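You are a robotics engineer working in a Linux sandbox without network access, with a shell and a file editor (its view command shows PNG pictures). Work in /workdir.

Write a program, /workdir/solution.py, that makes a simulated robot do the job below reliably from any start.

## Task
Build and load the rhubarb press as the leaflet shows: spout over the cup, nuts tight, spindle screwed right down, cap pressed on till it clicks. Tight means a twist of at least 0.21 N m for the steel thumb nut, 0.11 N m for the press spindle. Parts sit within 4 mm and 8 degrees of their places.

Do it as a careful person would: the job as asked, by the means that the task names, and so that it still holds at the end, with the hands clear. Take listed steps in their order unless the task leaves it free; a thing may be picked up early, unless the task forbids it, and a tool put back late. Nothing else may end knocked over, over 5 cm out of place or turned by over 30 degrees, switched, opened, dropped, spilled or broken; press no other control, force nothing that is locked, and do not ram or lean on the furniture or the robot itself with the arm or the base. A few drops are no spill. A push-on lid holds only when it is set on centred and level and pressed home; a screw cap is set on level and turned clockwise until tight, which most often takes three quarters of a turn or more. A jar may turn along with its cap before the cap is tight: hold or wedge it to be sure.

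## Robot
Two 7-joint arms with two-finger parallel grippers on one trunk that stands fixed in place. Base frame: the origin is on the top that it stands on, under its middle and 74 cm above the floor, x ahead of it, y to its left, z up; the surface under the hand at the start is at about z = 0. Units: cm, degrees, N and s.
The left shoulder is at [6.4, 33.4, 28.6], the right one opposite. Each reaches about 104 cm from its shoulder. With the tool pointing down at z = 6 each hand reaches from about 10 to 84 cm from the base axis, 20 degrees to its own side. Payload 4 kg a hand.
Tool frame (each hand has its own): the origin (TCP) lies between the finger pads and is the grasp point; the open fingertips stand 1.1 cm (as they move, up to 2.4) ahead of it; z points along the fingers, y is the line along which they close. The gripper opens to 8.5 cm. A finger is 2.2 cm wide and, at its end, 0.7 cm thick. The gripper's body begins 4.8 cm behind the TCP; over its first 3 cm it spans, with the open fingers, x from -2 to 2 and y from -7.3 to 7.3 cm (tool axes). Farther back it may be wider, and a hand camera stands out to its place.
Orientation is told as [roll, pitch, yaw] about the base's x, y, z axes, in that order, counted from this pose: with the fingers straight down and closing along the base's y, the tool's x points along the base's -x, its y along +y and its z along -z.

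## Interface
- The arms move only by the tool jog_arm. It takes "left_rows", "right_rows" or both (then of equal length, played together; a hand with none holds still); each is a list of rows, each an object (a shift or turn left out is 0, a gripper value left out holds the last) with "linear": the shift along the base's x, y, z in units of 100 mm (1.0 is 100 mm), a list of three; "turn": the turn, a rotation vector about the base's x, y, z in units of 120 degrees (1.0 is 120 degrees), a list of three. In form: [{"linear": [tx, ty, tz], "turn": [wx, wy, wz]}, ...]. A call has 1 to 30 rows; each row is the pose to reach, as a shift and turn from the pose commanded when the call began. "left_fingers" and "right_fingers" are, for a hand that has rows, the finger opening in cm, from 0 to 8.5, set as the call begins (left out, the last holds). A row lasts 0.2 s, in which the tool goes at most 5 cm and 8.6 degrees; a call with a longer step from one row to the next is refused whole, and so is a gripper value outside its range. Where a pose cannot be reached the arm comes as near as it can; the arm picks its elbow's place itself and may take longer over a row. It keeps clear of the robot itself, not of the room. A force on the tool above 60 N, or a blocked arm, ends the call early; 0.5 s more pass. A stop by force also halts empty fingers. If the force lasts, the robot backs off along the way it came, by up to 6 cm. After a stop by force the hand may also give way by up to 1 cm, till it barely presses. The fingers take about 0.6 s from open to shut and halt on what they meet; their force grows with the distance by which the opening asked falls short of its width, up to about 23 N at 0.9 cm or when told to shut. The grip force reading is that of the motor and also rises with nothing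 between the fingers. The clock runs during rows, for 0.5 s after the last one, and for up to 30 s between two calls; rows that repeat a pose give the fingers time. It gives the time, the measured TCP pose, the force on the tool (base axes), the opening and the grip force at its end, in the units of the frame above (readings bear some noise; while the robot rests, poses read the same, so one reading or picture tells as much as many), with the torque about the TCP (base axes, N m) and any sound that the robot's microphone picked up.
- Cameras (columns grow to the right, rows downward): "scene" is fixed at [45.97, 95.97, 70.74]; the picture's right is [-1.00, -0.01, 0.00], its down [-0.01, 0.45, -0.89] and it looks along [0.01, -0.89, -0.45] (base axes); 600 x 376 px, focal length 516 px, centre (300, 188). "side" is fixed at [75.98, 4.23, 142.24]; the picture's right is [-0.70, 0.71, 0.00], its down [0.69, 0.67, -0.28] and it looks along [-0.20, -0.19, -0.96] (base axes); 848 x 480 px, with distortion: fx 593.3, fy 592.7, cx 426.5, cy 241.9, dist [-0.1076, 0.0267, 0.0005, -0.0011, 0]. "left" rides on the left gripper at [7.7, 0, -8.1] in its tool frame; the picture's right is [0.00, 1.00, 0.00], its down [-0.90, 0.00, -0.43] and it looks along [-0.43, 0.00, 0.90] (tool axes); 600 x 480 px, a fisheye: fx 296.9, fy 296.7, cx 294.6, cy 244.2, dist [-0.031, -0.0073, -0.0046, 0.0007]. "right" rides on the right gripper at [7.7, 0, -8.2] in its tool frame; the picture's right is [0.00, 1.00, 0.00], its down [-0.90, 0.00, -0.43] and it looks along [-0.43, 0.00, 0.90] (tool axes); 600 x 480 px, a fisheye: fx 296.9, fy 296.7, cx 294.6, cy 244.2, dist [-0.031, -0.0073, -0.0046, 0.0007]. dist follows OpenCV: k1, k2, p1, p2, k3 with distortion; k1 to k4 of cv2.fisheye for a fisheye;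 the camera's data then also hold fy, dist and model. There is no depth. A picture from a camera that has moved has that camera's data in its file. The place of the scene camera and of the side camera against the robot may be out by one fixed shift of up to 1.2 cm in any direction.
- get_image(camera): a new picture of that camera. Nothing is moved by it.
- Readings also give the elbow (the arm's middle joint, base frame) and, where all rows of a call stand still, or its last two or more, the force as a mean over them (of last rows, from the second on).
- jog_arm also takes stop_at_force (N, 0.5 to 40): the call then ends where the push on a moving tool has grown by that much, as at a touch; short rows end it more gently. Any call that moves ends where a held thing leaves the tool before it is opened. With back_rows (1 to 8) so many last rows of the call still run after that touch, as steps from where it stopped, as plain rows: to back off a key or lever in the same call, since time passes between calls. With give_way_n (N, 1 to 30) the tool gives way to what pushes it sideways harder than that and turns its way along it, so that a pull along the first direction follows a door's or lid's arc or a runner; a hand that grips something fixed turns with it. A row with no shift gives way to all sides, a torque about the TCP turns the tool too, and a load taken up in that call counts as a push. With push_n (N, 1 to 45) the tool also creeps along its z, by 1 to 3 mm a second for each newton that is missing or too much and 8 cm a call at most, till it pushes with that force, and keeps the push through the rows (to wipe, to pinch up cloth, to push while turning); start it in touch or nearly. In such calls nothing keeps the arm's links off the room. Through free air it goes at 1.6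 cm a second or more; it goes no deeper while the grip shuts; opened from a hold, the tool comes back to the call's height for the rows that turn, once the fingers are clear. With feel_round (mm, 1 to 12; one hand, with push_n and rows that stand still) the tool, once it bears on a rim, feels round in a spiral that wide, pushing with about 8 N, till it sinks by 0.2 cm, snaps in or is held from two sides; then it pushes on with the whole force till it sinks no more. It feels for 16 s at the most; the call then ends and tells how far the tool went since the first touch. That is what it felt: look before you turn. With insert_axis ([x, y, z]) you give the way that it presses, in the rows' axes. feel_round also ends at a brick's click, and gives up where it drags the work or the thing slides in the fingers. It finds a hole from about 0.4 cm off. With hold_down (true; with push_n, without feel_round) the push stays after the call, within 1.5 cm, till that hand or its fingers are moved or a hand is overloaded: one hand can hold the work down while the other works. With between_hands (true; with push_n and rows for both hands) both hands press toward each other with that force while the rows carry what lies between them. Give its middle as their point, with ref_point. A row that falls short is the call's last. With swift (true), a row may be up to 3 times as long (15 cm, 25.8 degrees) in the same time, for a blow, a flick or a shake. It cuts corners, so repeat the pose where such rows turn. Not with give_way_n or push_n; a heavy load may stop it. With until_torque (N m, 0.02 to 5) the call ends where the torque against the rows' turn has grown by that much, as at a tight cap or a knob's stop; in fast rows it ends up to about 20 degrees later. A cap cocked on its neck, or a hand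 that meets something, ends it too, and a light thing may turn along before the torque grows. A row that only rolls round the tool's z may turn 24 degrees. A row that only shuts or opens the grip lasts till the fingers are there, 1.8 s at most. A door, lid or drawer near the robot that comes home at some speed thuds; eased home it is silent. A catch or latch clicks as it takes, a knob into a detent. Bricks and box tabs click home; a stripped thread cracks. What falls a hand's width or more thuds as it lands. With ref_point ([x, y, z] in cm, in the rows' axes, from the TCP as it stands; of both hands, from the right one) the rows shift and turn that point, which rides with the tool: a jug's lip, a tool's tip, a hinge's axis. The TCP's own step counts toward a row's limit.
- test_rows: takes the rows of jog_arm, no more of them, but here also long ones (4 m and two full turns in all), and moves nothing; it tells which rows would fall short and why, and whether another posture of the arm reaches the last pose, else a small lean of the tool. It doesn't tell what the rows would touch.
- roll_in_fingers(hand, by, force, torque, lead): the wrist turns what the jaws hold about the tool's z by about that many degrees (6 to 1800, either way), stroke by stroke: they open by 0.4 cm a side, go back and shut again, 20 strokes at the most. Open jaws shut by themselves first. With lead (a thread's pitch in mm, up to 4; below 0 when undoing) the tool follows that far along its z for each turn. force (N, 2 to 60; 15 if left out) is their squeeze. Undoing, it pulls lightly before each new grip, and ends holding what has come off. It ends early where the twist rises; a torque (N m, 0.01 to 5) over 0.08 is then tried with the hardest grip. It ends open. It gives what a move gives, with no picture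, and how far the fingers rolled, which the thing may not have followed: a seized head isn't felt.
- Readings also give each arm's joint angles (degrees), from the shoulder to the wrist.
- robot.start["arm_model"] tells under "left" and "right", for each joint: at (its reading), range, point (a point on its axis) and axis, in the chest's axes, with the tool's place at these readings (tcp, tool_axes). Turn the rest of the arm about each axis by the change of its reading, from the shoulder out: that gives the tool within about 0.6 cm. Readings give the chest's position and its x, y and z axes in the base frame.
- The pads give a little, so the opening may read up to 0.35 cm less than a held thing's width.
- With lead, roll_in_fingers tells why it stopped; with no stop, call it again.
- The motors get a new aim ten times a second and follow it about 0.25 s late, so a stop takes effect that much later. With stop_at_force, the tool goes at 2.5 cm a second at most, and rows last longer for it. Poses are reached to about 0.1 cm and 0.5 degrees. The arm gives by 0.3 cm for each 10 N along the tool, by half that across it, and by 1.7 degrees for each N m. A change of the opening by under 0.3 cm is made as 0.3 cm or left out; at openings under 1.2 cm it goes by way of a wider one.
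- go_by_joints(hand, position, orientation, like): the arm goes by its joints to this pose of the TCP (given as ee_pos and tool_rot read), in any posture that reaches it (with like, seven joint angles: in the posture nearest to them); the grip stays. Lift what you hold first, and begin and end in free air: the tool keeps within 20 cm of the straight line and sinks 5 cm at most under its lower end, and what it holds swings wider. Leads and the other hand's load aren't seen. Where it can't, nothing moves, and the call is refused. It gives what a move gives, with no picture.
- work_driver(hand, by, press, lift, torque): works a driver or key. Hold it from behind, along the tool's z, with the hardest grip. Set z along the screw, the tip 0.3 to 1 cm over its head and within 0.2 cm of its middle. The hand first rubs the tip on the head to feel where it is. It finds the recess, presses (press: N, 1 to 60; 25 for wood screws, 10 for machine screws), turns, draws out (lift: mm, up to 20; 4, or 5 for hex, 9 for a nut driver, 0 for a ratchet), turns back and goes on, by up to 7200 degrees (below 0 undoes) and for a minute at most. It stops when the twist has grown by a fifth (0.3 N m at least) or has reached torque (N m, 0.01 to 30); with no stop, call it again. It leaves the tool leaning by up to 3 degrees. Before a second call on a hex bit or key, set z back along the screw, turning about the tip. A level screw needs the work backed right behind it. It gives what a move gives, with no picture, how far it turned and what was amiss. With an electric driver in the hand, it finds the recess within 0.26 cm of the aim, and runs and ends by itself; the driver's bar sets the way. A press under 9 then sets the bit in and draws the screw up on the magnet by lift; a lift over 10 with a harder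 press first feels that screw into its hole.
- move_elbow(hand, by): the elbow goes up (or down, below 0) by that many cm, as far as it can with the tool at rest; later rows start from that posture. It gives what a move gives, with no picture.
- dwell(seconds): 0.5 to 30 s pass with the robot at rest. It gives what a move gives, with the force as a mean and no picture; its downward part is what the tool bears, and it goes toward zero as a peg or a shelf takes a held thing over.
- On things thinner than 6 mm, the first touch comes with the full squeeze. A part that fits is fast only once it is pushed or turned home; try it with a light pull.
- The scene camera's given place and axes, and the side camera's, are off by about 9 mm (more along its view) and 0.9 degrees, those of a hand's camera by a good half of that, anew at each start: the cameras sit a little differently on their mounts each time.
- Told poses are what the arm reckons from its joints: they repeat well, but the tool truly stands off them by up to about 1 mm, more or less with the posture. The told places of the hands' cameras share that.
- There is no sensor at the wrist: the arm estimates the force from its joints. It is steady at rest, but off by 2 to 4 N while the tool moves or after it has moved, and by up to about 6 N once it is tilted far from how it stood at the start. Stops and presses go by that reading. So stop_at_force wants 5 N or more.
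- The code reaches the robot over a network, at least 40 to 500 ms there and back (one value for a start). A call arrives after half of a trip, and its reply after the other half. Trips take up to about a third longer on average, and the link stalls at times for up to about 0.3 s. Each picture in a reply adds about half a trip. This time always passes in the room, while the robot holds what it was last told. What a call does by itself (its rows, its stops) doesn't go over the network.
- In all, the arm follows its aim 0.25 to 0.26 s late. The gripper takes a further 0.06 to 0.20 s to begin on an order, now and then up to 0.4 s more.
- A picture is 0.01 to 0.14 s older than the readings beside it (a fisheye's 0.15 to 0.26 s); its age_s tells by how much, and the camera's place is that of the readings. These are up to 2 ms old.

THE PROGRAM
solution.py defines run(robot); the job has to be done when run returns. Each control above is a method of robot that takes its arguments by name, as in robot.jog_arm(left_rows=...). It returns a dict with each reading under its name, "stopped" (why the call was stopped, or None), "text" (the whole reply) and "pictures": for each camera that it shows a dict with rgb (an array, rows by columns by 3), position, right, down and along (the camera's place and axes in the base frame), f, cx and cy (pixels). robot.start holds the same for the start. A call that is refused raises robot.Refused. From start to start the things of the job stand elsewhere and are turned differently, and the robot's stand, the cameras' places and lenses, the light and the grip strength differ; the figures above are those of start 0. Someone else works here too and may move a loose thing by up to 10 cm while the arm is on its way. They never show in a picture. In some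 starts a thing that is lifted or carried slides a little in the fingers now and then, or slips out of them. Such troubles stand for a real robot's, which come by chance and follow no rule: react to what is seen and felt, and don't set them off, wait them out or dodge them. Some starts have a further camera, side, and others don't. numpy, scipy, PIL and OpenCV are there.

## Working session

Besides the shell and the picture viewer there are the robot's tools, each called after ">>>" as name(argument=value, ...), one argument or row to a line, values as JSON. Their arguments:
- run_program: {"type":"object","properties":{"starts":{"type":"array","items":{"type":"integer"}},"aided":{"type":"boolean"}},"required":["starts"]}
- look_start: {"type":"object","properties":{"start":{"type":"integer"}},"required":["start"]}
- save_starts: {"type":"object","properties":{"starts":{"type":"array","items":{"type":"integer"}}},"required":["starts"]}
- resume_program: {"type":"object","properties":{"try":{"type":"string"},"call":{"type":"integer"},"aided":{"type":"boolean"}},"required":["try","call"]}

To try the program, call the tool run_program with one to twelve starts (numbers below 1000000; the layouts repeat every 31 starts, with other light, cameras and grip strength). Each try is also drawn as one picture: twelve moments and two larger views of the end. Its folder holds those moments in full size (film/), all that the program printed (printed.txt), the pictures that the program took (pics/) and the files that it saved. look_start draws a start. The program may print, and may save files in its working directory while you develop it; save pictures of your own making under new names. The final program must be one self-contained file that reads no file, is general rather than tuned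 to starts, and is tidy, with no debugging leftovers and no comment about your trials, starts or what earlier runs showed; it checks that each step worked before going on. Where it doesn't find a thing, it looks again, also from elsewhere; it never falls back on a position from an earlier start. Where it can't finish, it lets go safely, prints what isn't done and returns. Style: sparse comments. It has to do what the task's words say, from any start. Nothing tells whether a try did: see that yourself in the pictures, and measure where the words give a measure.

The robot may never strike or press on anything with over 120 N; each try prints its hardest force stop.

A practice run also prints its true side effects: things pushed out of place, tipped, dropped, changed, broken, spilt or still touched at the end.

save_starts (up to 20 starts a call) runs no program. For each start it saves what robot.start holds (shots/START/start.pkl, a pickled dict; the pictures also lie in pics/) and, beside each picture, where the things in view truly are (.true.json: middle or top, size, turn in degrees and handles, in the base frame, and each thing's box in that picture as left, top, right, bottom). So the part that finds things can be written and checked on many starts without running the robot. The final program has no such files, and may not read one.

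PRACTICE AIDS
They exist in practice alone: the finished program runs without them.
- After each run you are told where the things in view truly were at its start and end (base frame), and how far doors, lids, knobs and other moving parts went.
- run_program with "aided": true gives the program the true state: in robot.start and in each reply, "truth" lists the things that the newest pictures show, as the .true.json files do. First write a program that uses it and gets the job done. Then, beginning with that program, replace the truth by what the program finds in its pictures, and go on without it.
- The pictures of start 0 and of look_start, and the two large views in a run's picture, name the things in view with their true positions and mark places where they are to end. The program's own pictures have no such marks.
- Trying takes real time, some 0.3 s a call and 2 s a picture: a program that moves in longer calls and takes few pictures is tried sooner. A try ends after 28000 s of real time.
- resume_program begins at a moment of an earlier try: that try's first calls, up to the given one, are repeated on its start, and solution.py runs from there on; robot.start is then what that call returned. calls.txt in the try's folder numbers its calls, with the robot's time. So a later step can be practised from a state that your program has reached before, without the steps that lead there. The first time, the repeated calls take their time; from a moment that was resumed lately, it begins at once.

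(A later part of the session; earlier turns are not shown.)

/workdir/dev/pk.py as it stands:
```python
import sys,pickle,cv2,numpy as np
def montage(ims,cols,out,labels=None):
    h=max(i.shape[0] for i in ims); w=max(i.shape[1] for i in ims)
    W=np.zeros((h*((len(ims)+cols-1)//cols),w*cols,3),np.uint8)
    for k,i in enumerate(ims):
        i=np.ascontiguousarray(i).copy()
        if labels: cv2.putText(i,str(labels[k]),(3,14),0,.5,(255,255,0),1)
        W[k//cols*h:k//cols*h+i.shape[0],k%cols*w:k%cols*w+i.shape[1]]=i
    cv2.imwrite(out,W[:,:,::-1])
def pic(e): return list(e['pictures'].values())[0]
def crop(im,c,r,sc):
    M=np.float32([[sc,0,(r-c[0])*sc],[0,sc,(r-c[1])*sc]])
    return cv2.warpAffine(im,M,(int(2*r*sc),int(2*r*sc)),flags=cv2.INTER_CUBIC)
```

```bash
cd /workdir; cat src/f_find.py
```

```text
# ---------------------------------------------------------------- finding things

def ring(r, z, n=12):
    a = np.arange(n) * 2 * math.pi / n
    return np.c_[r * np.cos(a), r * np.sin(a), np.full(n, z)]


def spots(xs, ys, zs):
    return np.array(list(itertools.product(xs, ys, zs)), float)


LYING = resting("spindle", TILTS["spindle"][0])

# For each thing: the turns to try, and patches of its surface with their tones.
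LOOKS = {
    "base": (range(0, 360, 4), [("red", np.vstack([ring(4, BED_Z, 6), spots([-8.5, 8.5], [-4, 4.5], [1]), spots([-2, 2], [-11.5], [1])]))]),
    "leaflet": (range(0, 360, 2), [("bench", spots([-19, -10, 0, 10, 19], [-1.5], [0])),
                                   ("thing", apply(LEAFLET_LEAN, spots([-20, -10, 0, 10, 20], [1.2, 5.6], [0]))),
                                   ("bench", spots([-22.5, 22.5], [0, 1], [0]))]),
    "cup": ([0], [("grey", ring(2.55, 3.6)), ("thing", ring(1.5, 3.6)), ("bench", ring(3.7, 3.6))]),
    "strainer": ([0], [("brass", ring(2.6, 2.5)), ("thing", ring(0.9, 2)), ("bench", ring(3.8, 2.5))]),
    "pan": (range(0, 360, 5), [("grey", np.vstack([ring(4.6, 2, 8), ring(1.5, 2, 3)])), ("bench", ring(6.5, 2)),
                               ("thing", spots([-0.5, 0.5], [-6.3, -7.0, -7.7], [1.5]))]),
    "basket": (range(0, 22, 3), [("pine", ring(4.0, 5.8, 16)), ("bench", ring(5.4, 5.8))]),
    "bag": (range(0, 90, 6), [("pink", np.vstack([ring(2.0, 1.5, 8), ring(0.8, 1.5, 3)])), ("bench", ring(3.9, 1.5))]),
    "disc": ([0], [("pale", np.vstack([ring(2.4, 1, 8), ring(1.0, 1, 4)])), ("bench", ring(3.7, 1))]),
    "plate": ([0], [("walnut", ring(2.9, 1)), ("grey", ring(0.7, 2.8, 6)), ("bench", ring(4.4, 1))]),
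    "beam": (range(0, 180, 2), [("red", spots([-9.3, -6, -2, 2, 6, 9.3], [-0.9, 0.9], [1.8])),
                                ("bench", np.vstack([spots([-8, 0, 8], [-2.7, 2.7], [1.8]), spots([-11, 11], [0], [1.8])]))]),
    "nut": ([0], [("grey", ring(0.95, 1.6, 8)), ("bench", ring(2.2, 1.6))]),
    "spindle": (range(0, 360, 6), [("brass", apply(LYING, spots([-1.0], [-0.6, 0, 0.6], [4.6, 5.0]))),
                                   ("thing", apply(LYING, spots([-0.3], [0], [0.7, 1.4, 2.1, 2.8, 6.3]))),
                                   ("bench", apply(LYING, spots([0], [-1.6, 1.6], [0.5, 2.0, 7.3])))]),
    "handle": (range(0, 180, 3), [("black", spots([-4.5, -2, 2, 4.5], [-0.5, 0.5], [1.3])),
                                  ("bench", np.vstack([spots([-4, 0, 4], [-2, 2], [1.3]), spots([-6.2, 6.2], [0], [1.3])]))]),
    "cap": ([0], [("red", ring(0.6, 1.5, 6)), ("bench", ring(1.9, 1.5))]),
    "holder": (range(0, 90, 5), [("walnut", spots([-1.7, 1.7], [-1.7, 1.7], [4.5])), ("bench", ring(4.0, 4.5))]),
}


class Chart:
    """The bench from above, in layers of height, as several views show it."""

    def __init__(self, world, views, centre, half, step, skip=()):
        self.world, self.views, self.step, self.skip = world, views, step, skip
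        axis = np.arange(-half, half, step)
        self.cells = np.dstack([*np.meshgrid(axis + centre[0], axis + centre[1]), np.zeros((len(axis),) * 2)])
        self.layers = {}

    def sights(self, z):
        """For each view, the pixels of a layer's cells and how much they tell."""
        if z not in self.layers:
            points, self.layers[z] = self.cells + UP * z, []
            for view in self.views:
                pixels = view.project(points)
                seen = view.inside(pixels)
                seen[seen] = ~self.world.hidden(view, points[seen], self.skip, grow=0.3)
                weight = seen * (view.pose[2, 3] - z) ** 2 * 2500 ** 2 / ((points - view.pose[:3, 3]) ** 2 @ np.ones(3)) ** 3
                self.layers[z].append((view, np.int16(16 * np.clip(pixels, 0, 2000)), np.float16(weight)))
        return ((view, np.float32(pixels) / 16, np.float32(weight)) for view, pixels, weight in self.layers[z])

    def layer(self, z, tone):
        """Likeness to a tone, or for None the edges as complex numbers of twice their angle."""
        if (z, tone) not in self.layers:
            total, weights = (0.003 if tone else 0), 0.01
            for view, pixels, weight in self.sights(z):
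                if tone:
                    value = likeness(view.sample(pixels, view.tones), tone)
                else:
                    image = view.sample(pixels, view.soft)
                    dx, dy = (cv2.Sobel(image, -1, *d) / (8 * view.level) for d in ((1, 0), (0, 1)))
                    xx, yy, xy = (cv2.GaussianBlur(v.sum(-1), (0, 0), 0.6) for v in (dx * dx, dy * dy, dx * dy))
                    value = (yy - xx - 2j * xy) / (xx + yy + 0.05 ** 2)
                total, weights = total + weight * value, weights + weight
            self.layers[z, tone] = (total / weights).ravel().astype(np.float32 if tone else np.complex64)
        return self.layers[z, tone]

    def gather(self, seeds, points, tone):
        offsets = np.round(points[:, :2] / self.step).astype(int) @ [1, len(self.cells)]
        return np.array([self.layer(round(2 * z) / 2, tone).take(seeds + offset, mode="clip") for offset, z in zip(offsets, points[:, 2])])

    def bench(self):
        """Cells that show bare bench, and cells within its outline."""
        bare = self.layer(0, "bench").reshape(self.cells.shape[:2]) > 0.5
        labels = ndimage.label(ndimage.binary_opening(bare, iterations=3))[0]
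        broad = (np.bincount(labels.ravel()) * self.step ** 2 > 120)[labels] & (labels > 0)
        top = np.zeros(bare.shape, np.uint8)
        if broad.any():
            cv2.fillConvexPoly(top, cv2.convexHull(np.argwhere(broad)[:, ::-1]), 1)
        return bare & (top > 0), top > 0

    def blots(self, name, most=3):
        """Places with a patch of a thing's tone and size, the plainest and most central first."""
        size, cells = SHAPES[kind_of(name)].reach, self.cells.reshape(-1, 3)
        layer = np.maximum(self.layer(min(round(size) / 2, 2), tone_of(name)).reshape(self.cells.shape[:2]) - 0.3, 0)
        score = ndimage.gaussian_filter(layer, 0.45 * size / self.step) - ndimage.gaussian_filter(layer, 1.2 * size / self.step)
        peaks = np.flatnonzero((score > 0.04) & (score == ndimage.maximum_filter(score, int(2 * size / self.step))))
        merit = score.flat[peaks] * np.exp(-np.linalg.norm(cells[peaks] - cells.mean(0), axis=1) / 20)
        return [spot for spot in cells[peaks[np.argsort(-merit)]] if not crowded(self.world, name, frame(spot), alike=True)][:most]

    def search(self, kind, allowed=None, most=6):
        """The likeliest resting poses of a kind of thing, as (score, pose)."""
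        turns, patches = LOOKS[kind]
        rest = LYING if kind == "spindle" else np.eye(4)
        edges = SHAPES[kind].edges_from(apply(inv(rest), UP * 200))
        points, ways = apply(rest, edges[:, :3]), edges[:, 3:] @ rest[:3, :3].T
        plain = (points[:, 2] < 6.2) & (np.abs(ways[:, 2]) < 0.92) & ((kind != "spindle") | (edges[:, 5] > 0.9))
        points, ways = points[plain], unit(ways[plain, :2]) @ [1, 1j]
        best, yaws = np.zeros(self.cells.shape[:2]), np.zeros(self.cells.shape[:2])
        for yaw in turns:
            R, seeds, score = rot("z", yaw).T, np.arange(best.size) if allowed is None else np.flatnonzero(allowed), 1.0
            for tone, patch in patches:
                share = self.gather(seeds, patch @ R, tone).mean(0)
                score = score * (np.minimum(0.3 + share, 1) if tone == "bench" else share)
                seeds, score = seeds[score > 0.25], score[score > 0.25]
            if len(seeds):
                turned = np.conj(ways * np.exp(1j * math.radians(yaw)))[:, None] ** 2
                score = score * (self.gather(seeds, points @ R, None) * turned).real.mean(0)
                better = score > best.flat[seeds]
                best.flat[seeds[better]], yaws.flat[seeds[better]] = score[better], yaw
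        peaks = np.flatnonzero((best > 0.03) & (best == ndimage.maximum_filter(best, int(3 / self.step))))
        peaks = peaks[np.argsort(-best.flat[peaks])][:most]
        return [(best.flat[i], flat(*self.cells.reshape(-1, 3)[i], yaws.flat[i]) @ rest) for i in peaks]


def best_views(world, name, pose, views):
    """The three views that show most of a thing from nearest by."""
    points = apply(pose, SHAPES[kind_of(name)].cloud)

    def merit(view):
        seen = view.inside(view.project(points)) & ~world.hidden(view, points, [name])
        return seen.mean() / np.linalg.norm(view.pose[:3, 3] - pose[:3, 3])

    return sorted(views, key=merit)[-3:]


def fit_resting(world, name, pose, views, reaches=(4, 3, 2, 1.5), loose=False):
    """Pose of a thing that keeps its height and tilt unless it is loose, and how well the pictures bear it out."""
    def moved(x):
        return frame(middle) @ twist(x[:6]) @ frame(-middle) @ pose

    middle = apply(pose, UP * SHAPES[kind_of(name)].middle[2])
    turn = 0.1 if len(LOOKS[kind_of(name)][0]) > 1 or abs(pose[2, 2]) < 0.99 else 0
    views = best_views(world, name, pose, views)
    sights = [Sight(v, SHAPES[kind_of(name)], lambda x, v=v, i=i: inv(v.pose) @ shifted(moved(x), [*x[6 + 2 * i:8 + 2 * i], 0]),
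                    functools.partial(world.hidden, skip=[name])) for i, v in enumerate(views)]
    fit = Fit(sights, [1, 1, loose, 0.15 * loose, 0.15 * loose, turn] + [0.1 * (len(views) > 1)] * 2 * len(views), reaches)
    return moved(fit.x), fit


def hole_shows(pose, views):
    """Evidence that the dark hole in the cap's underside lies where a pose has it."""
    evidence = 0
    for view in views:
        if unit(pose[:3, 3] - view.pose[:3, 3]) @ pose[:3, 2] > 0.3:
            middle, around = (view.sample(view.project(apply(pose, points)), view.rgb).sum(1)
                              for points in (np.vstack([ring(0.1, 0), ring(0.25, 0)]), ring(0.75, 0)))
            evidence += 150 * (np.clip(1 - np.percentile(middle, 25) / np.percentile(around, 30), 0, 0.3) - 0.12)
    return evidence


def lowest(name, pose):
    return apply(pose, SHAPES[kind_of(name)].cloud)[:, 2].min()


def reversed_cap(pose):
    """The cap's pose with its ends swapped."""
    swapped = pose @ frame(1.45 * UP, rot("y", 180))
    return swapped if on_its_side(pose) else raised(swapped, lowest("cap", pose) - lowest("cap", swapped))


def lies_firm(world, name, pose):
    """Whether a thing at this pose neither sinks into the bench nor floats."""
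    cloud = apply(pose, SHAPES[kind_of(name)].cloud)
    gaps = [shape.distance(apply(inv(at), cloud)).min() for shape, at in world.things([name])]
    return lowest(name, pose) > -0.3 and min(lowest(name, pose), *gaps) < 0.6


def leaning(name, pose):
    """Poses like this one in which a thing is propped up on one side."""
    middle = middle_of(name, pose)
    poses = [frame(middle) @ twist([0, 0, 0, *axis]) @ frame(-middle) @ pose for axis in np.vstack([ring(0.2, 0, 6), ring(0.45, 0, 8)])]
    return [raised(pose, -lowest(name, pose)) for pose in poses]


def likeliest_rest(world, name, spot, views):
    """How a thing lies at about this spot, on the bench or on something else, or None if it doesn't."""
    kind = kind_of(name)
    shape, offsets = SHAPES[kind], [(0, 0, 0), *ring(0.35 * SHAPES[kind].reach, 0, 5)]

    def rated(start, loose):
        pose, fit = fit_resting(world, name, start, views, (12, 8, 5, 3, 2, 1.5), loose)
        share = tone_share(world, views, name, apply(pose, 0.85 * shape.cloud + 0.15 * shape.middle), tone_of(name))
        return min(fit.evidence, share * fit.evidence) - 500 * (loose and not lies_firm(world, name, pose)), pose, fit.support

    def likeliest(starts, loose=False):
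        return max((rated(start, loose) for start in starts), key=lambda found: found[0])

    def lying(rest, places, step):
        yaws = range(0, 360, 15 * step) if on_its_side(rest) else LOOKS[kind][0][::step * step]
        return [flat(*place[:2], 0, yaw) @ rest for place in places for yaw in yaws]

    rests = [resting(kind, tilt) for tilt in TILTS.get(kind, [0])]
    rough = likeliest(start for rest in rests for start in lying(rest, spot + offsets, 2))
    level = [likeliest(lying(rest, [apply(rough[1], UP * shape.middle[2])], 1)) for rest in rests]
    starts = []
    for _, pose, _ in level:
        centred = shifted(pose, (spot - middle_of(name, pose)) * [1, 1, 0])
        starts += leaning(name, pose) + leaning(name, centred) + [shifted(centred, offset + UP * dz) for offset in offsets for dz in (0.9, 1.8, 2.7)]
    free = likeliest(starts, loose=True)[1]
    faces = [free @ frame(shape.middle) @ frame(axes=rot("y", flip)) @ frame(-shape.middle) for flip in ((0, 180) if kind in TILTS else [0])]
    free = likeliest((shifted(face, offset) for face in faces for offset in [0, 0.6 * UP, -0.6 * UP, *ring(0.6, 0.3, 4)]), loose=True)
    merit, pose, support = max([rough, *level], key=lambda found: found[0])
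    note("rests", name, support, [round(f[0]) for f in level], "free", free[2], round(free[0]), lean_of(free[1]), lowest(name, free[1]), middle_of(name, free[1]))
    if free[0] > max(1.3 * merit, 0) + 10:
        merit, pose, support = free[0], raised(free[1], max(-lowest(name, free[1]), 0)), free[2]
        if kind in TILTS:
            pose = frame(pose[:3, 3], rot("z", heading(pose[:3, 2])) @ rot("y", lean_of(pose)))
    if kind == "cap" and hole_shows(reversed_cap(pose), views) > hole_shows(pose, views):
        pose = fit_resting(world, name, reversed_cap(pose), views)[0]
    return pose if merit > 10 * len(views) and support > 0.42 and not crowded(world, name, pose, alike=True) else None


def calibrate(world, views, camera, mount, rolled=()):
    """The hand camera's true seat, and the base's pose if it shows, from views of the base and of the fingers.

    The rolled views differ by the last joint alone, so they share the arm's error."""
    base, shape = world.poses["base"], SHAPES["base"]
    hidden = functools.partial(world.hidden, skip=["base"])
    sights = []
    for view in views:
        sight = Sight(view, shape, lambda x, v=view: inv(v.pose) @ base @ twist(x), hidden)
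        sight.match(np.zeros(6), 1)
        if sight.share > 0.3:
            fit = Fit([sight], [1, 1, 0.6, 0.012, 0.012, 0.05], (10, 8, 6, 4, 3, 2, 1.5))
            sights += [sight] if fit.support > 0.5 else []
    for i, sight in enumerate(sights):
        sight.where = lambda x, v=sight.view, i=i: inv(v.told @ mount @ twist(x[:6]) @ twist(x[12 + 6 * i:18 + 6 * i])) @ base @ twist(x[6:12])
    spread = [0.6] * 3 + [0.008] * 3 + [2, 2, 0, 0, 0, 0.1]
    for sight in sights:
        spread += [0.004, 0.004, 0.004, 0, 0, 0] if sight.view in rolled else [0.05, 0.05, 0.1, 0.001, 0.001, 0.001]
    x = Fit(sights, spread, (30, 10, 4, 2), matched=True).x if sights else np.zeros(12)
    still = copy.copy(views[-1])
    still.light = np.mean([v.light for v in views if v.gap == still.gap], 0)
    fingers = Sight(still, finger_shape(still.gap), lambda dx: inv(camera @ mount @ twist(x[:6] + dx)))
    starts = [[*d, 0, 0, 0] for d in itertools.product((-0.2, 0, 0.2), (-0.3, -0.15, 0, 0.15, 0.3), (-0.4, 0, 0.4))]
    tries = [Fit([fingers], [1, 1, 1, 0, 0, 0.01], (3, 2, 1.5), start) for start in starts]
    fingers.match(max(tries, key=lambda fit: fit.support).x, 1.5)
    fingers.where = lambda x: inv(camera @ mount @ twist(x[:6]))
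    fit = Fit(sights + [fingers], spread, (10, 4, 2, 1.5), x, matched=True)
    return mount @ twist(fit.x[:6]), base @ twist(fit.x[6:12]) if sights else None


NAMES = "leaflet beam pan basket disc plate strainer bag1 bag2 cup holder handle spindle nut1 nut2 cap".split()
LEAST = {"base": 0.04, "basket": 0.1, "spindle": 0.06, "handle": 0.12, "cap": 0.13, "holder": 0.1}


def tone_of(name):
    return LOOKS[kind_of(name)][1][0][0]


def middle_of(name, pose):
    return apply(pose, SHAPES[kind_of(name)].middle)


def footprint(name, pose):
    return cv2.convexHull(np.float32(apply(pose, SHAPES[kind_of(name)].cloud)[:, :2]))


def crowded(world, name, pose, alike=False):
    """Whether the middle of a thing at this pose lies on another's ground, or with alike on that of one of its own tone."""
    middle = tuple(middle_of(name, pose)[:2])
    others = [other for other in world.poses if other != name and (name != "base" or other not in world.built)]
    return any(cv2.pointPolygonTest(footprint(other, world.poses[other]), middle, True) > -0.3 for other in others
               if not alike or other == "leaflet" or tone_of(other) == tone_of(name))


def find(world, chart, name, allowed=None):
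    """The best resting pose for a thing in a chart that no other thing takes, or None."""
    kind, found = kind_of(name), []
    if kind == "spindle" and "holder" in world.poses:
        upright = world.poses["holder"] @ flat(0, 0, 0.4)
        pose, fit = fit_resting(world, name, upright, chart.views, (3, 2, 1.5))
        if tone_share(world, chart.views, name, apply(upright, ring(1.1, 5.5)), "brass") > 0.4:
            return pose
    for score, pose in chart.search(kind, allowed):
        if score > LEAST.get(kind, 0.2) and not crowded(world, name, pose):
            poses = [pose @ inv(LYING) @ resting(kind, tilt) for tilt in TILTS[kind]] if kind == "spindle" else [pose]
            pose, fit = max((fit_resting(world, name, pose, chart.views) for pose in poses), key=lambda f: f[1].support - lean_of(f[0]) / 250)
            if fit.support > 0.35 and score * fit.support > LEAST.get(kind, 0.2) and not (kind == "nut" and is_brass(world, chart.views, name, pose)):
                found.append((score * fit.support, pose))
    return max(found, key=lambda f: f[0])[1] if found else None


def tone_share(world, views, name, points, tone):
    """How much of what the views show of these points has that tone."""
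    shares = []
    for view in views:
        pixels = view.project(points)
        seen = view.inside(pixels) & ~world.hidden(view, points, [name])
        shares += list(likeness(view.sample(pixels, view.tones), tone)[seen])
    return sum(shares) / (len(shares) + 0.5)


def is_brass(world, views, name, pose):
    """A glare can make a brass nut look white, but not from every side."""
    return any(tone_share(world, [v], name, apply(pose, ring(r, 1.6)), "brass") > 0.2 for v in views for r in (0.9, 1.45))


def red_places(world, views):
    """Places where the base may stand, the likeliest first: broad red patches with bench around."""
    chart = Chart(world, views, (45, 0), 80, 1.0)
    red, bench = (chart.layer(z, tone).reshape(chart.cells.shape[:2]) for z, tone in ((3, "red"), (0, "bench")))
    score = ndimage.gaussian_filter(red, 5) * ndimage.gaussian_filter(bench, 14)
    peaks = np.flatnonzero((score > 0.01) & (score == ndimage.maximum_filter(score, 25)))
    return [chart.cells.reshape(-1, 3)[i] for i in peaks[np.argsort(-score.flat[peaks])]]
```

```bash
cd /workdir; cp solution.py /tmp/release_065.py; rm -rf /tmp/src_065; cp -r src /tmp/src_065; grep -n -E "open\(|pickle|note|truth|aided|sleep" solution.py; grep -n "#" solution.py | grep -v -- "# -----" ; awk 'length>150' solution.py
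```

```text
1063:    """Bounds the height of whatever else stands about, and notes where the bench is bare."""
1528:        """Whether a part lies at a place; notes how."""
2011:        """Whether a look from above finds a part on the press; notes where it lies."""
115:        self.low[1] = -20  # the elbow stays near the shoulder till the walls are known
478:# The tilts at which a fallen thing comes to rest.
618:# For each thing: the turns to try, and patches of its surface with their tones.
1307:# A lying spindle whose collar is hemmed in can be moved by its square, by its thread or end to end; an upturned plate by its rim.
1354:        depth = min(deepest(hold.height - hold.lowest, pitch), 0.42 if kind == "bag" else 1.6)  # a bag let go from a deep grip tumbles
1573:    rise: float = HOVER  # heights that it is carried in at, aimed from and let go from
1576:    plumb: float = 90  # greatest pitch of the grip
1577:    roll: float = 0  # room that the wrist needs
1578:    host: object = None  # the part that it goes on or into, with so much play, keyed to it or not
1581:    rings: int = 1  # of taps that seek the way in
1582:    leeway: float = 0.27  # how far off it may end, sideways and in height
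1831:        elif place.drop:  # the fingers don't fit into the basket: they stop just over its rim
1967:# In the leaflet's order; nuts, spindle and cap are placed where their threads or snap begin.
1985:# How far a part screws down, its lead in mm, the twist to give it, and the fingertips' height over its foot.
2195:            self.astray[hand.load] = hand.pose @ hand.seat  # it has caught on the press
2255:    except Exception as trouble:  # whatever went wrong, the hand still has to let go and get clear
        rough = likeliest(shown[:2], [1, 0.1, 0.15, 0, 0, 0, 0], [[x, 0, z, 0, 0, 0, 0] for x in np.linspace(-1.6, 1.6, 9) for z in (0, 0.5)], (10, 6, 3, 2))
```

>>> run_program(
  starts=[157,158,159,160,161,162],
)

```text
start 157: the program ran to its end; ended at 1535 s after 581 calls; force stops 0; side effects: none; picture: runs/065_start157/film.png
truly, at the start (base frame, cm): press base middle [55.9, -35.4, 9.2], turned 137.0 degrees; juice cup middle [54.7, -13.8, 1.8], turned -40.0 degrees; juice strainer middle [25.3, -0.8, 1.3], turned 128.0 degrees; juice pan middle [78.1, -44.0, 1.1], turned -26.0 degrees; press basket middle [93.7, -49.8, 2.9], turned -172.0 degrees; rhubarb pulp bag middle [65.1, -49.4, 0.9], turned 127.0 degrees; drain disc middle [73.8, -77.9, 0.5], turned -11.0 degrees; rhubarb pulp bag middle [69.8, -59.7, 0.9], turned 126.0 degrees; press plate middle [60.1, -66.2, 1.4], turned 149.0 degrees; press beam middle [24.9, -16.2, 0.9], turned -137.0 degrees; press handle middle [36.3, -29.7, 0.7], turned 154.0 degrees; steel thumb nut middle [43.3, -19.4, 0.8], turned -35.0 degrees; steel thumb nut middle [43.5, -28.0, 0.8], turned 131.0 degrees; press spindle middle [40.3, -7.7, 1.4], turned 125.0 degrees; spindle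 cap middle [35.4, 0.2, 0.9], turned 60.0 degrees; rhubarb press leaflet middle [31.9, -49.5, 13.3], turned 134.0 degrees
truly, at the end (base frame, cm): press base middle [55.9, -35.4, 9.2], turned 137.0 degrees; juice cup middle [60.1, -31.1, 2.8], turned 6.0 degrees; juice strainer middle [60.1, -31.1, 4.1], turned 108.0 degrees; juice pan middle [54.6, -36.9, 6.7], turned 137.0 degrees; press basket middle [53.4, -37.9, 8.9], turned -109.0 degrees; rhubarb pulp bag middle [53.5, -38.1, 9.6], turned 137.0 degrees; drain disc middle [53.5, -37.9, 8.2], turned -44.0 degrees; rhubarb pulp bag middle [53.5, -38.0, 6.9], turned 137.0 degrees; press plate middle [53.5, -38.1, 11.9], turned 151.0 degrees; press beam middle [53.5, -38.0, 16.7], turned 137.0 degrees; press handle middle [53.5, -37.9, 19.7], turned 62.0 degrees; steel thumb nut middle [59.6, -43.7, 18.4], turned -106.0 degrees; steel thumb nut middle [47.5, -32.3, 18.4], turned 133.0 degrees; press spindle middle [53.5, -38.0, 17.4], turned 63.0 degrees; spindle cap middle [53.5, -38.0, 21.2], turned -73.0 degrees
basket: the basket ends +0.5 cm off its height
the press is built and loaded

start 158: the simulator could not run this start; take another

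start 159: the program ran to its end; ended at 2137 s after 1056 calls; force stops 0; side effects: none; picture: runs/065_start159/film.png
truly, at the start (base frame, cm): press base middle [42.8, 47.0, 9.2], turned -135.0 degrees; juice cup middle [21.1, 39.4, 1.8], turned 98.0 degrees; juice strainer middle [26.6, 55.2, 1.3], turned -120.0 degrees; juice pan middle [54.8, 62.8, 1.1], turned -61.0 degrees; press basket middle [59.3, 84.1, 2.9], turned -35.0 degrees; rhubarb pulp bag middle [61.4, 44.1, 0.9], turned -10.0 degrees; drain disc middle [72.4, 53.5, 0.5], turned 57.0 degrees; rhubarb pulp bag middle [43.1, 71.4, 0.9], turned 109.0 degrees; press plate middle [70.6, 73.2, 1.4], turned 155.0 degrees; press beam middle [17.0, 12.7, 0.9], turned -91.0 degrees; press handle middle [38.2, 19.0, 0.7], turned 33.0 degrees; steel thumb nut middle [30.7, 36.4, 0.8], turned -103.0 degrees; steel thumb nut middle [34.5, 31.9, 0.8], turned -45.0 degrees; press spindle middle [28.1, 30.2, 1.5], turned 75.0 degrees; spindle cap middle [14.8, 29.9, 0.9], turned 29.0 degrees; spindle holder middle [29.2, 25.2, 2.3], turned -115.0 degrees
truly, at the end (base frame, cm): press base middle [42.8, 47.0, 9.2], turned -135.0 degrees; juice cup middle [38.6, 51.0, 2.8], turned 38.0 degrees; juice strainer middle [38.6, 51.0, 4.1], turned -150.0 degrees; juice pan middle [44.2, 45.3, 6.7], turned -131.0 degrees; press basket middle [45.2, 44.5, 8.9], turned -47.0 degrees; rhubarb pulp bag middle [45.3, 44.5, 9.6], turned -46.0 degrees; drain disc middle [45.3, 44.6, 8.2], turned -4.0 degrees; rhubarb pulp bag middle [45.3, 44.6, 6.9], turned 44.0 degrees; press plate middle [45.3, 44.5, 11.9], turned 79.0 degrees; press beam middle [19.1, 12.0, 1.7], turned -78.0 degrees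; press handle middle [38.2, 19.0, 0.7], turned 33.0 degrees; steel thumb nut middle [30.7, 36.4, 0.8], turned -103.0 degrees; steel thumb nut middle [34.5, 31.9, 0.8], turned -45.0 degrees; press spindle middle [28.1, 30.2, 1.5], turned 75.0 degrees; spindle cap middle [14.8, 29.9, 0.9], turned 29.0 degrees
basket: not where they were: basket
beam: the beam slipped out of the fingers
beam: the beam is not to be found
beam: the beam is not to be found
beam: the beam is not to be found
beam: the beam is not to be found
beam: the beam is not to be found
beam: the beam is not to be found
beam: the beam is not to be found
beam: the beam is not to be found
beam: the beam is not to be found
beam: the beam is not to be found
beam: the beam is not to be found
beam: the beam is not to be found
beam: the beam is not to be found
beam: the beam is not to be found
beam: the beam is not to be found
beam: the beam is not to be found
beam: the beam is not to be found
the beam could not be fitted
not done: beam, nut1, nut2, spindle, handle, cap

start 160: the program ran to its end; ended at 1434 s after 524 calls; force stops 0; side effects: none; picture: runs/065_start160/film.png
truly, at the start (base frame, cm): press base middle [54.1, -35.7, 9.2], turned 135.0 degrees; juice cup middle [47.4, -11.6, 1.8], turned 33.0 degrees; juice strainer middle [58.2, -17.4, 1.3], turned -10.0 degrees; juice pan middle [66.6, -52.1, 1.1], turned 137.0 degrees; press basket middle [82.8, -47.1, 2.9], turned 111.0 degrees; rhubarb pulp bag middle [45.2, -51.4, 0.9], turned -108.0 degrees; drain disc middle [77.6, -66.9, 0.5], turned 134.0 degrees; rhubarb pulp bag middle [52.5, -58.6, 0.9], turned -21.0 degrees; press plate middle [57.7, -70.2, 1.4], turned 102.0 degrees; press beam middle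 [20.4, -14.4, 0.9], turned 129.0 degrees; press handle middle [27.6, -33.6, 0.7], turned -48.0 degrees; steel thumb nut middle [36.5, -23.6, 0.8], turned 49.0 degrees; steel thumb nut middle [41.1, -44.5, 0.8], turned -73.0 degrees; press spindle middle [43.0, -19.9, 1.4], turned 121.0 degrees; spindle cap middle [37.6, -2.4, 0.9], turned 34.0 degrees; rhubarb press leaflet middle [27.7, -59.5, 13.3], turned 127.0 degrees
truly, at the end (base frame, cm): press base middle [54.1, -35.7, 9.2], turned 135.0 degrees; juice cup middle [58.4, -31.5, 2.8], turned 3.0 degrees; juice strainer middle [58.4, -31.5, 4.1], turned -9.0 degrees; juice pan middle [52.6, -37.3, 6.7], turned 136.0 degrees; press basket middle [51.7, -38.2, 8.9], turned 90.0 degrees; rhubarb pulp bag middle [51.7, -38.2, 9.6], turned -45.0 degrees; drain disc middle [51.7, -38.3, 8.2], turned -165.0 degrees; rhubarb pulp bag middle [51.7, -38.2, 6.9], turned 45.0 degrees; press plate middle [51.7, -38.2, 11.9], turned 117.0 degrees; press beam middle [51.7, -38.2, 16.7], turned -45.0 degrees; press handle middle [51.8, -38.2, 19.7], turned -28.0 degrees; steel thumb nut middle [57.5, -44.1, 18.4], turned -13.0 degrees; steel thumb nut middle [45.8, -32.3, 18.4], turned -46.0 degrees; press spindle middle [51.7, -38.2, 17.4], turned 62.0 degrees; spindle cap middle [51.7, -38.2, 21.2], turned 36.0 degrees
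the press is built and loaded

start 161: the program ran to its end; ended at 1477 s after 542 calls; force stops 0; side effects: none; picture: runs/065_start161/film.png
truly, at the start (base frame, cm): press base middle [45.3, -28.3, 9.2], turned 134.0 degrees; juice cup middle [47.6, -6.7, 1.8], turned 63.0 degrees; juice strainer middle [55.4, -15.4, 1.3], turned -74.0 degrees; juice pan middle [67.8, -36.3, 1.1], turned 142.0 degrees; press basket middle [83.3, -41.0, 2.9], turned -127.0 degrees; rhubarb pulp bag middle [36.7, -40.0, 0.9], turned -140.0 degrees; drain disc middle [71.2, -56.2, 0.5], turned 104.0 degrees; rhubarb pulp bag middle [58.1, -47.3, 0.9], turned 17.0 degrees; press plate middle [62.3, -65.6, 1.4], turned -51.0 degrees; press beam middle [20.4, 8.7, 0.9], turned 148.0 degrees; press handle middle [18.3, -11.5, 0.7], turned 156.0 degrees; steel thumb nut middle [41.9, -10.8, 0.8], turned -48.0 degrees; steel thumb nut middle [28.4, -20.7, 0.8], turned -51.0 degrees; press spindle middle [37.6, -0.3, 1.4], turned 112.0 degrees; spindle cap middle [36.2, 9.5, 0.9], turned -118.0 degrees; rhubarb press leaflet middle [28.4, -58.8, 13.3], turned 139.0 degrees
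truly, at the end (base frame, cm): press base middle [45.3, -28.3, 9.2], turned 134.0 degrees; juice cup middle [49.7, -24.2, 2.8], turned 9.0 degrees; juice strainer middle [49.8, -24.2, 4.1], turned -76.0 degrees; juice pan middle [43.8, -29.8, 6.7], turned 135.0 degrees; press basket middle [42.9, -30.8, 8.9], turned -45.0 degrees; rhubarb pulp bag middle [42.8, -30.7, 9.6], turned -137.0 degrees; drain disc middle [43.0, -30.8, 8.2], turned -151.0 degrees; rhubarb pulp bag middle [42.9, -30.8, 6.9], turned 44.0 degrees; press plate middle [43.0, -30.7, 11.9], turned 23.0 degrees; press beam middle [42.9, -30.7, 16.7], turned 134.0 degrees; press handle middle [42.9, -30.8, 19.7], turned 121.0 degrees; steel thumb nut middle [37.1, -24.8, 18.4], turned -70.0 degrees; steel thumb nut middle [48.5, -36.7, 18.4], turned -164.0 degrees; press spindle middle [42.9, -30.7, 17.4], turned 31.0 degrees; spindle cap middle [42.9, -30.7, 21.2], turned -149.0 degrees
cup: the fingers met something on the way down to the cup
cup: not where they were: cup
the press is built and loaded

start 162: the program ran to its end; ended at 1577 s after 568 calls; force stops 0; side effects: none; picture: runs/065_start162/film.png
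truly, at the start (base frame, cm): press base middle [42.0, -37.4, 9.2], turned -55.0 degrees; juice cup middle [53.6, -15.1, 1.8], turned -62.0 degrees; juice strainer middle [23.4, 7.0, 1.3], turned -108.0 degrees; juice pan middle [67.3, -33.5, 1.1], turned -134.0 degrees; press basket middle [90.9, -48.0, 2.9], turned 116.0 degrees; rhubarb pulp bag middle [80.8, -40.7, 0.9], turned 46.0 degrees; drain disc middle [67.1, -55.4, 0.5], turned 44.0 degrees; rhubarb pulp bag middle [60.7, -44.8, 0.9], turned -26.0 degrees; press plate middle [58.9, -60.7, 1.4], turned -160.0 degrees; press beam middle [15.3, -8.4, 0.9], turned -165.0 degrees; press handle middle [20.5, -30.3, 0.7], turned 135.0 degrees; steel thumb nut middle [44.9, -12.6, 0.8], turned -89.0 degrees; steel thumb nut middle [34.2, -23.5, 0.8], turned 155.0 degrees; press spindle middle [36.7, -2.4, 1.4], turned -173.0 degrees; spindle cap middle [27.0, -2.1, 0.9], turned 14.0 degrees; rhubarb press leaflet middle [31.4, -60.3, 13.3], turned 135.0 degrees
truly, at the end (base frame, cm): press base middle [42.0, -37.4, 9.2], turned -55.0 degrees; juice cup middle [37.2, -40.9, 2.8], turned -116.0 degrees; juice strainer middle [37.3, -40.9, 4.1], turned 168.0 degrees; juice pan middle [43.8, -36.1, 6.7], turned -56.0 degrees; press basket middle [45.0, -35.5, 8.9], turned 78.0 degrees; rhubarb pulp bag middle [44.9, -35.4, 6.9], turned 35.0 degrees; drain disc middle [45.1, -35.4, 8.2], turned 35.0 degrees; rhubarb pulp bag middle [44.8, -35.5, 9.6], turned -55.0 degrees; press plate middle [45.0, -35.4, 11.9], turned -155.0 degrees; press beam middle [44.9, -35.4, 16.7], turned 125.0 degrees; press handle middle [44.9, -35.4, 19.7], turned 39.0 degrees; steel thumb nut middle [49.6, -42.2, 18.4], turned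 -125.0 degrees; steel thumb nut middle [40.1, -28.5, 18.4], turned 109.0 degrees; press spindle middle [44.9, -35.4, 17.4], turned -142.0 degrees; spindle cap middle [44.9, -35.4, 21.2], turned -35.0 degrees
the press is built and loaded
```

```bash
cd /workdir; ls runs/065_start159 runs/065_start159/pics | head -30; ls runs/065_start159/pics | wc -l; grep -n "" runs/065_start159/calls.txt | sed -n 1,3p; cat dev/p.py; cat dev/lib.py; cat dev/full.py
```

```text
runs/065_start159:
calls.txt
film
film.png
pics
printed.txt
solution.py

runs/065_start159/pics:
000_left.json
000_left.png
000_right.json
000_right.png
000_scene.json
000_scene.png
000_side.json
000_side.png
006_left.json
006_left.png
010_left.json
010_left.png
015_left.json
015_left.png
020_left.json
020_left.png
024_left.json
024_left.png
028_left.json
028_left.png
032_left.json
602
1:1 1.6 s jog_arm
2:2 3.9 s go_by_joints
3:3 5.8 s go_by_joints
import sys,cv2,glob
sys.path.insert(0,'/workdir/dev')
from pk import *
# p.py run cols scale n... : the program's own pictures by number
run,cols,sc=sys.argv[1],int(sys.argv[2]),float(sys.argv[3]); ims=[]
for n in sys.argv[4:]:
    im=cv2.imread(glob.glob(f'/workdir/runs/{run}/pics/{int(n):03d}_*.png')[0])[:,:,::-1]
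    ims.append(cv2.resize((255*(im/255)**.7).astype('uint8'),None,fx=sc,fy=sc,interpolation=cv2.INTER_AREA))
montage(ims,cols,'/workdir/pics/m1.png',sys.argv[4:])
import sys,pickle,time,glob,json
sys.path.insert(0,'/workdir/dev')
from pk import *
for _f in sorted(glob.glob('/workdir/src/[a-x]_*.py')): exec(compile(open(_f).read(),_f,'exec'))
np.set_printoptions(precision=2,suppress=True,linewidth=170)

KIND={'press base':'base','juice cup':'cup','juice strainer':'strainer','juice pan':'pan','press basket':'basket','rhubarb pulp bag':'bag','drain disc':'disc','press plate':'plate','press beam':'beam','press handle':'handle','steel thumb nut':'nut','press spindle':'spindle','spindle cap':'cap','rhubarb press leaflet':'leaflet'}
def true_poses(things):
    out={}
    for t in things:
        k=KIND.get(t['name'])
        if k is None: continue
        c=np.array(t['centre']); R=rot('z',t['yaw'])
        if k=='base': T=frame(c+R@[0,3.5,-9.2],R)
        elif k=='pan': T=frame(c+R@[0,1.35,-1.1],R)
        elif k=='leaflet': T=frame(c+R@[0,-9.65,-13.3],R)
        elif k=='spindle':
            T=frame(c,R); T=T@flat(0,0,-3.85) if t['tilt']<20 else T
        else: T=frame(c-[0,0,t['size'][2]/2],R)
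        if k in('bag','nut'): k+='2' if k+'1' in out else '1'
        out[k]=T
    return out
def start_truth(s):
    th={}
    for f in sorted(glob.glob(f'/workdir/shots/{s%31}/pics/*.true.json')):
        for t in json.load(open(f))['things']: th[(t['name'],tuple(t['centre']))]=t
    return list(th.values())
def draw_fit(fit,size=400,maxn=8,out=None,pad=10):
    ims=[]
    for s in fit.sights[:maxn]:
        if len(s.points)<3: continue
        px=s.pixels(fit.x); c=(px.min(0)+px.max(0))/2; rr=(px.max(0)-px.min(0)).max()/2+pad; sc=size/2/rr
        im=crop((255*(s.view.rgb/255)**.7).astype(np.uint8),c,rr,sc); im=cv2.resize(im,(size,size))
        for q,m,k in zip((px-c+rr)*sc,s.misses(fit.x),s.contrast):
            cv2.circle(im,(int(round(q[0])),int(round(q[1]))),1,(0,255,255) if abs(m)<.7 and k>.02 else (255,255,0) if k>.02 else (255,0,255),-1)
        ims.append(im)
    if out: montage(ims,min(len(ims),1600//size),out)
    return ims
def survey(s,run=None):
    f=sorted(glob.glob(f'/workdir/runs/*_start{s}/survey.pkl'))[-1]
    L=pickle.load(open(f,'rb'))
    return [View(e['pic'],tool=e['tool'],gap=round(e['gap'],2)) for e in L],L
def gam(rgb): return (255*np.clip(rgb/255,0,1)**.7).astype(np.uint8)
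def vec(T): return np.r_[T[:3,3],Rotation.from_matrix(T[:3,:3]).as_rotvec(degrees=True)]
def calibrated(s):
    V,L=survey(s); P=true_poses(start_truth(s)); W=World()
    st=pickle.load(open(f'/workdir/shots/{s%31}/start.pkl','rb')); side=L[0]['side']; cam=inv(reading_frame(st,side))@View(st['pictures'][side]).told
    W.poses['base']=Chart(W,V[:1],P['base'][:2,3],22,.4).search('base')[0][1]
    M,W.poses['base']=calibrate(W,V,cam,np.eye(4))
    for v in V: v.pose=v.told@M
    return V,W,P
def note(*a): print(*a)
class FakeRobot:
    def __init__(s,k): s.start=pickle.load(open(f'/workdir/shots/{k%31}/start.pkl','rb'))
def run_views(run):
    L=pickle.load(open(f'/workdir/runs/{run}/views.pkl','rb'))
    return [View(e['pic'],e['mount'],e['tool'],round(e['gap'],2),{e['load']:e['tool']@e['seat']} if e['load'] else {}) for e in L],L
def world_of(e):
    W=World(); W.poses=dict(e['poses']); W.built=list(e['built']); return W
def zoom(v,p,r,size=400):
    c=v.project(p); rr=r*v.f[0]/np.linalg.norm(p-v.pose[:3,3]); return cv2.resize(crop(gam(v.rgb),c,rr,size/2/rr),(size,size)),(lambda P:(v.project(P)-c+rr)*size/2/rr)
def job_at(run,call):
    import types
    g=globals(); keep=g['note']; exec(open('/workdir/dev/z_dev.py').read(),g); g['note']=lambda *a,**k:print(*map(fmt,a))
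    d=pickle.load(open(f'/workdir/runs/{run}/state{call}.pkl','rb')); d['world']['gaps']=np.float32(d['world']['gaps'])
    r=types.SimpleNamespace(start=pickle.load(open(f'/workdir/runs/{run}/start.pkl','rb')),Refused=KeyError)
    job=Job(r); restore(job,d); job.hand.reply.update(d['reply']); return job
def height_map(W,out='/workdir/pics/m1.png'):
    h=(W.gaps<0).sum(2)*GRAIN; im=cv2.applyColorMap(np.uint8(np.clip(h*9,0,255)),cv2.COLORMAP_VIRIDIS); im=cv2.resize(im,None,fx=4,fy=4,interpolation=0)
    px=lambda p:np.int32((p-W.corner[:2])/GRAIN*4)
    for n,T in W.poses.items(): cv2.polylines(im,[px(footprint(n,T)[:,0])],True,(255,255,255))
    for p in ((6.4,33.4),(6.4,-33.4),(0,0)): cv2.circle(im,tuple(map(int,px(np.array(p)))),25,(0,0,255))
    if getattr(W,'walls',None) is not None:
        g=np.dstack(np.meshgrid(*[np.arange(len(im))/4*GRAIN]*2))+W.corner[:2]; im[(g@W.walls[:,:2].T+W.walls[:,2]).max(-1)>0]//=2
    cv2.imwrite(out,im[::-1]); return im[::-1,:,::-1]
@guarded
def run(robot):
    job=begin(robot,RESUME); left=[n for n in PLACES if n not in job.world.built or n==REDO]
    try:
        if not RESUME: job.survey(); mark('survey')
        while left:
            job.fit(left[0]); mark(left.pop(0))
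    except (Trouble, robot.Refused) as t: print(t); note('GAVE UP',t)
    job.withdraw()
    print("not done: " + ", ".join(left) if left else "the press is built and loaded")
```

View /workdir/runs/065_start159/film.png

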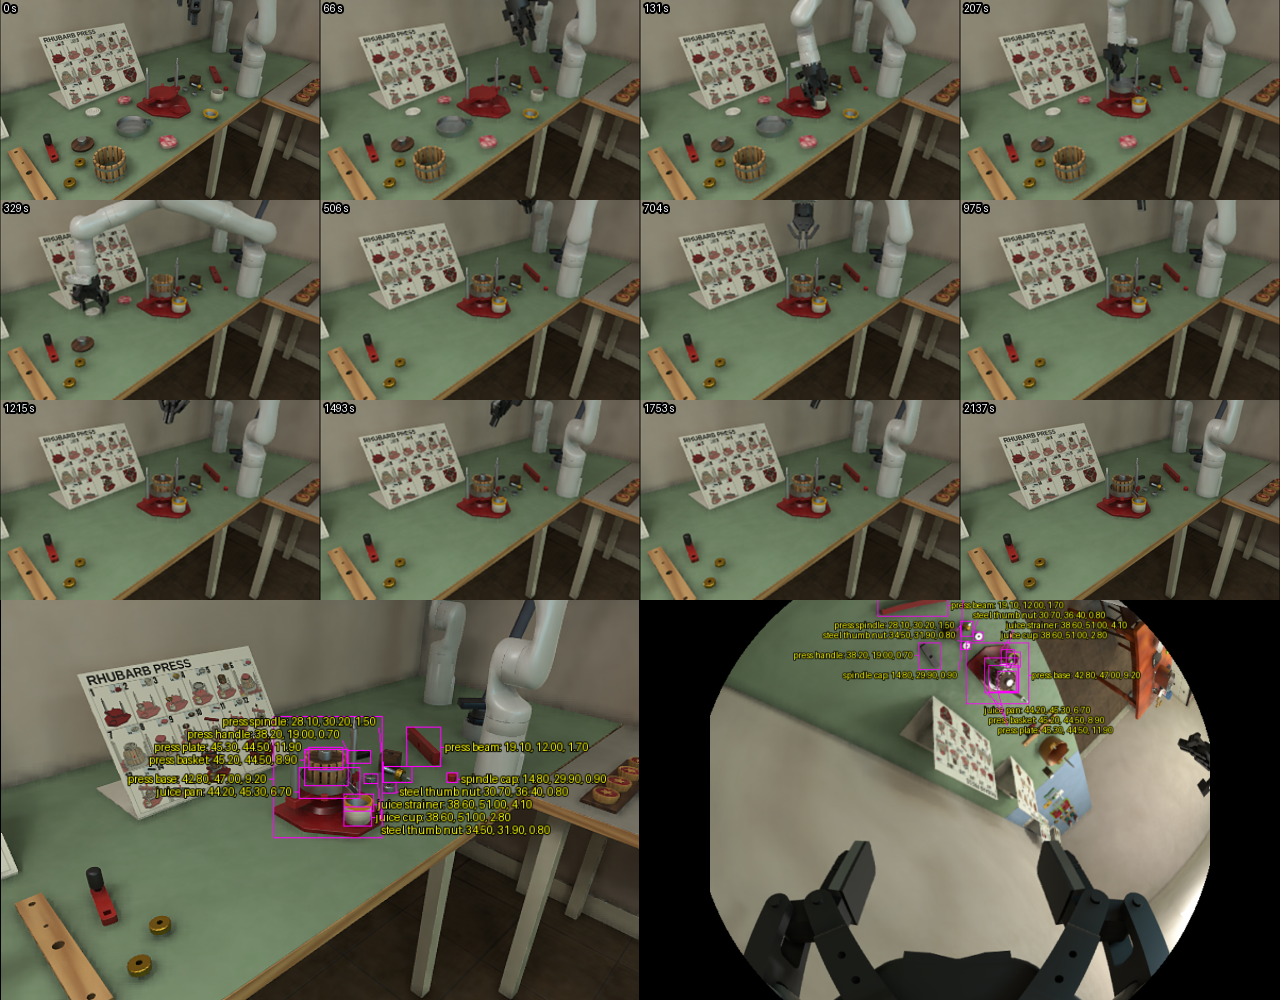

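```bash
cd /workdir; grep -v -E "dwell|get_image" runs/065_start159/calls.txt | awk '$2>440 && $2<560' | head -50; ls runs/065_start159/pics | grep png | awk -F_ '$1>190 && $1<290' | tr '\n' ' '
```

```text
282 441.6 s go_by_joints
283 443.0 s jog_arm
284 445.1 s jog_arm
285 450.6 s go_by_joints
288 455.2 s go_by_joints
291 460.2 s go_by_joints
294 465.5 s go_by_joints
297 480.1 s go_by_joints
300 485.7 s go_by_joints
303 488.6 s go_by_joints
306 496.1 s go_by_joints
309 505.1 s go_by_joints
312 512.7 s go_by_joints
313 520.3 s go_by_joints
314 527.1 s go_by_joints
317 532.4 s go_by_joints
320 536.8 s go_by_joints
323 551.4 s go_by_joints
324 556.2 s go_by_joints
325 558.0 s go_by_joints
326 559.5 s go_by_joints
195_left.png 201_left.png 206_left.png 212_left.png 219_left.png 223_left.png 229_left.png 234_left.png 239_left.png 247_left.png 252_left.png 258_left.png 263_left.png 268_left.png 275_left.png 280_left.png 285_left.png 
```

```bash
cd /workdir; sed -n 268,300p runs/065_start159/calls.txt | tr '\n' ';'; ls runs/065_start159/pics | grep png | awk -F_ '$1>280 && $1<350' | tr '\n' ' '; python3 dev/p.py 065_start159 3 0.85 275 280 287 290 293 296 299 302 305 2>&1 | tail -2
```

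```text
268 421.6 s go_by_joints;269 422.6 s dwell;270 422.7 s get_image;271 424.9 s jog_arm;272 426.0 s go_by_joints;273 430.9 s go_by_joints;274 431.9 s dwell;275 432.0 s get_image;276 432.9 s go_by_joints;277 436.2 s jog_arm;278 437.6 s jog_arm;279 438.6 s dwell;280 438.7 s get_image;281 439.9 s jog_arm;282 441.6 s go_by_joints;283 443.0 s jog_arm;284 445.1 s jog_arm;285 450.6 s go_by_joints;286 451.6 s dwell;287 451.7 s get_image;288 455.2 s go_by_joints;289 456.3 s dwell;290 456.3 s get_image;291 460.2 s go_by_joints;292 461.3 s dwell;293 461.3 s get_image;294 465.5 s go_by_joints;295 466.5 s dwell;296 466.6 s get_image;297 480.1 s go_by_joints;298 481.1 s dwell;299 481.2 s get_image;300 485.7 s go_by_joints;285_left.png 291_left.png 296_left.png 304_left.png 310_left.png 315_left.png 322_left.png 326_left.png 329_left.png 332_left.png 336_left.png 339_left.png 342_left.png 345_left.png 349_left.png                   ~~~~~~~~~~~~~~~~~~~~~~~~~~~~~~~~~~~~~~~~~~~~~~~~~~~~~~~~~^^^
IndexError: list index out of range
```

```bash
cd /workdir; python3 dev/p.py 065_start159 3 0.85 280 285 291 296 304 310 315 322 326 2>&1 | tail -2
```

```text
(no output)
```

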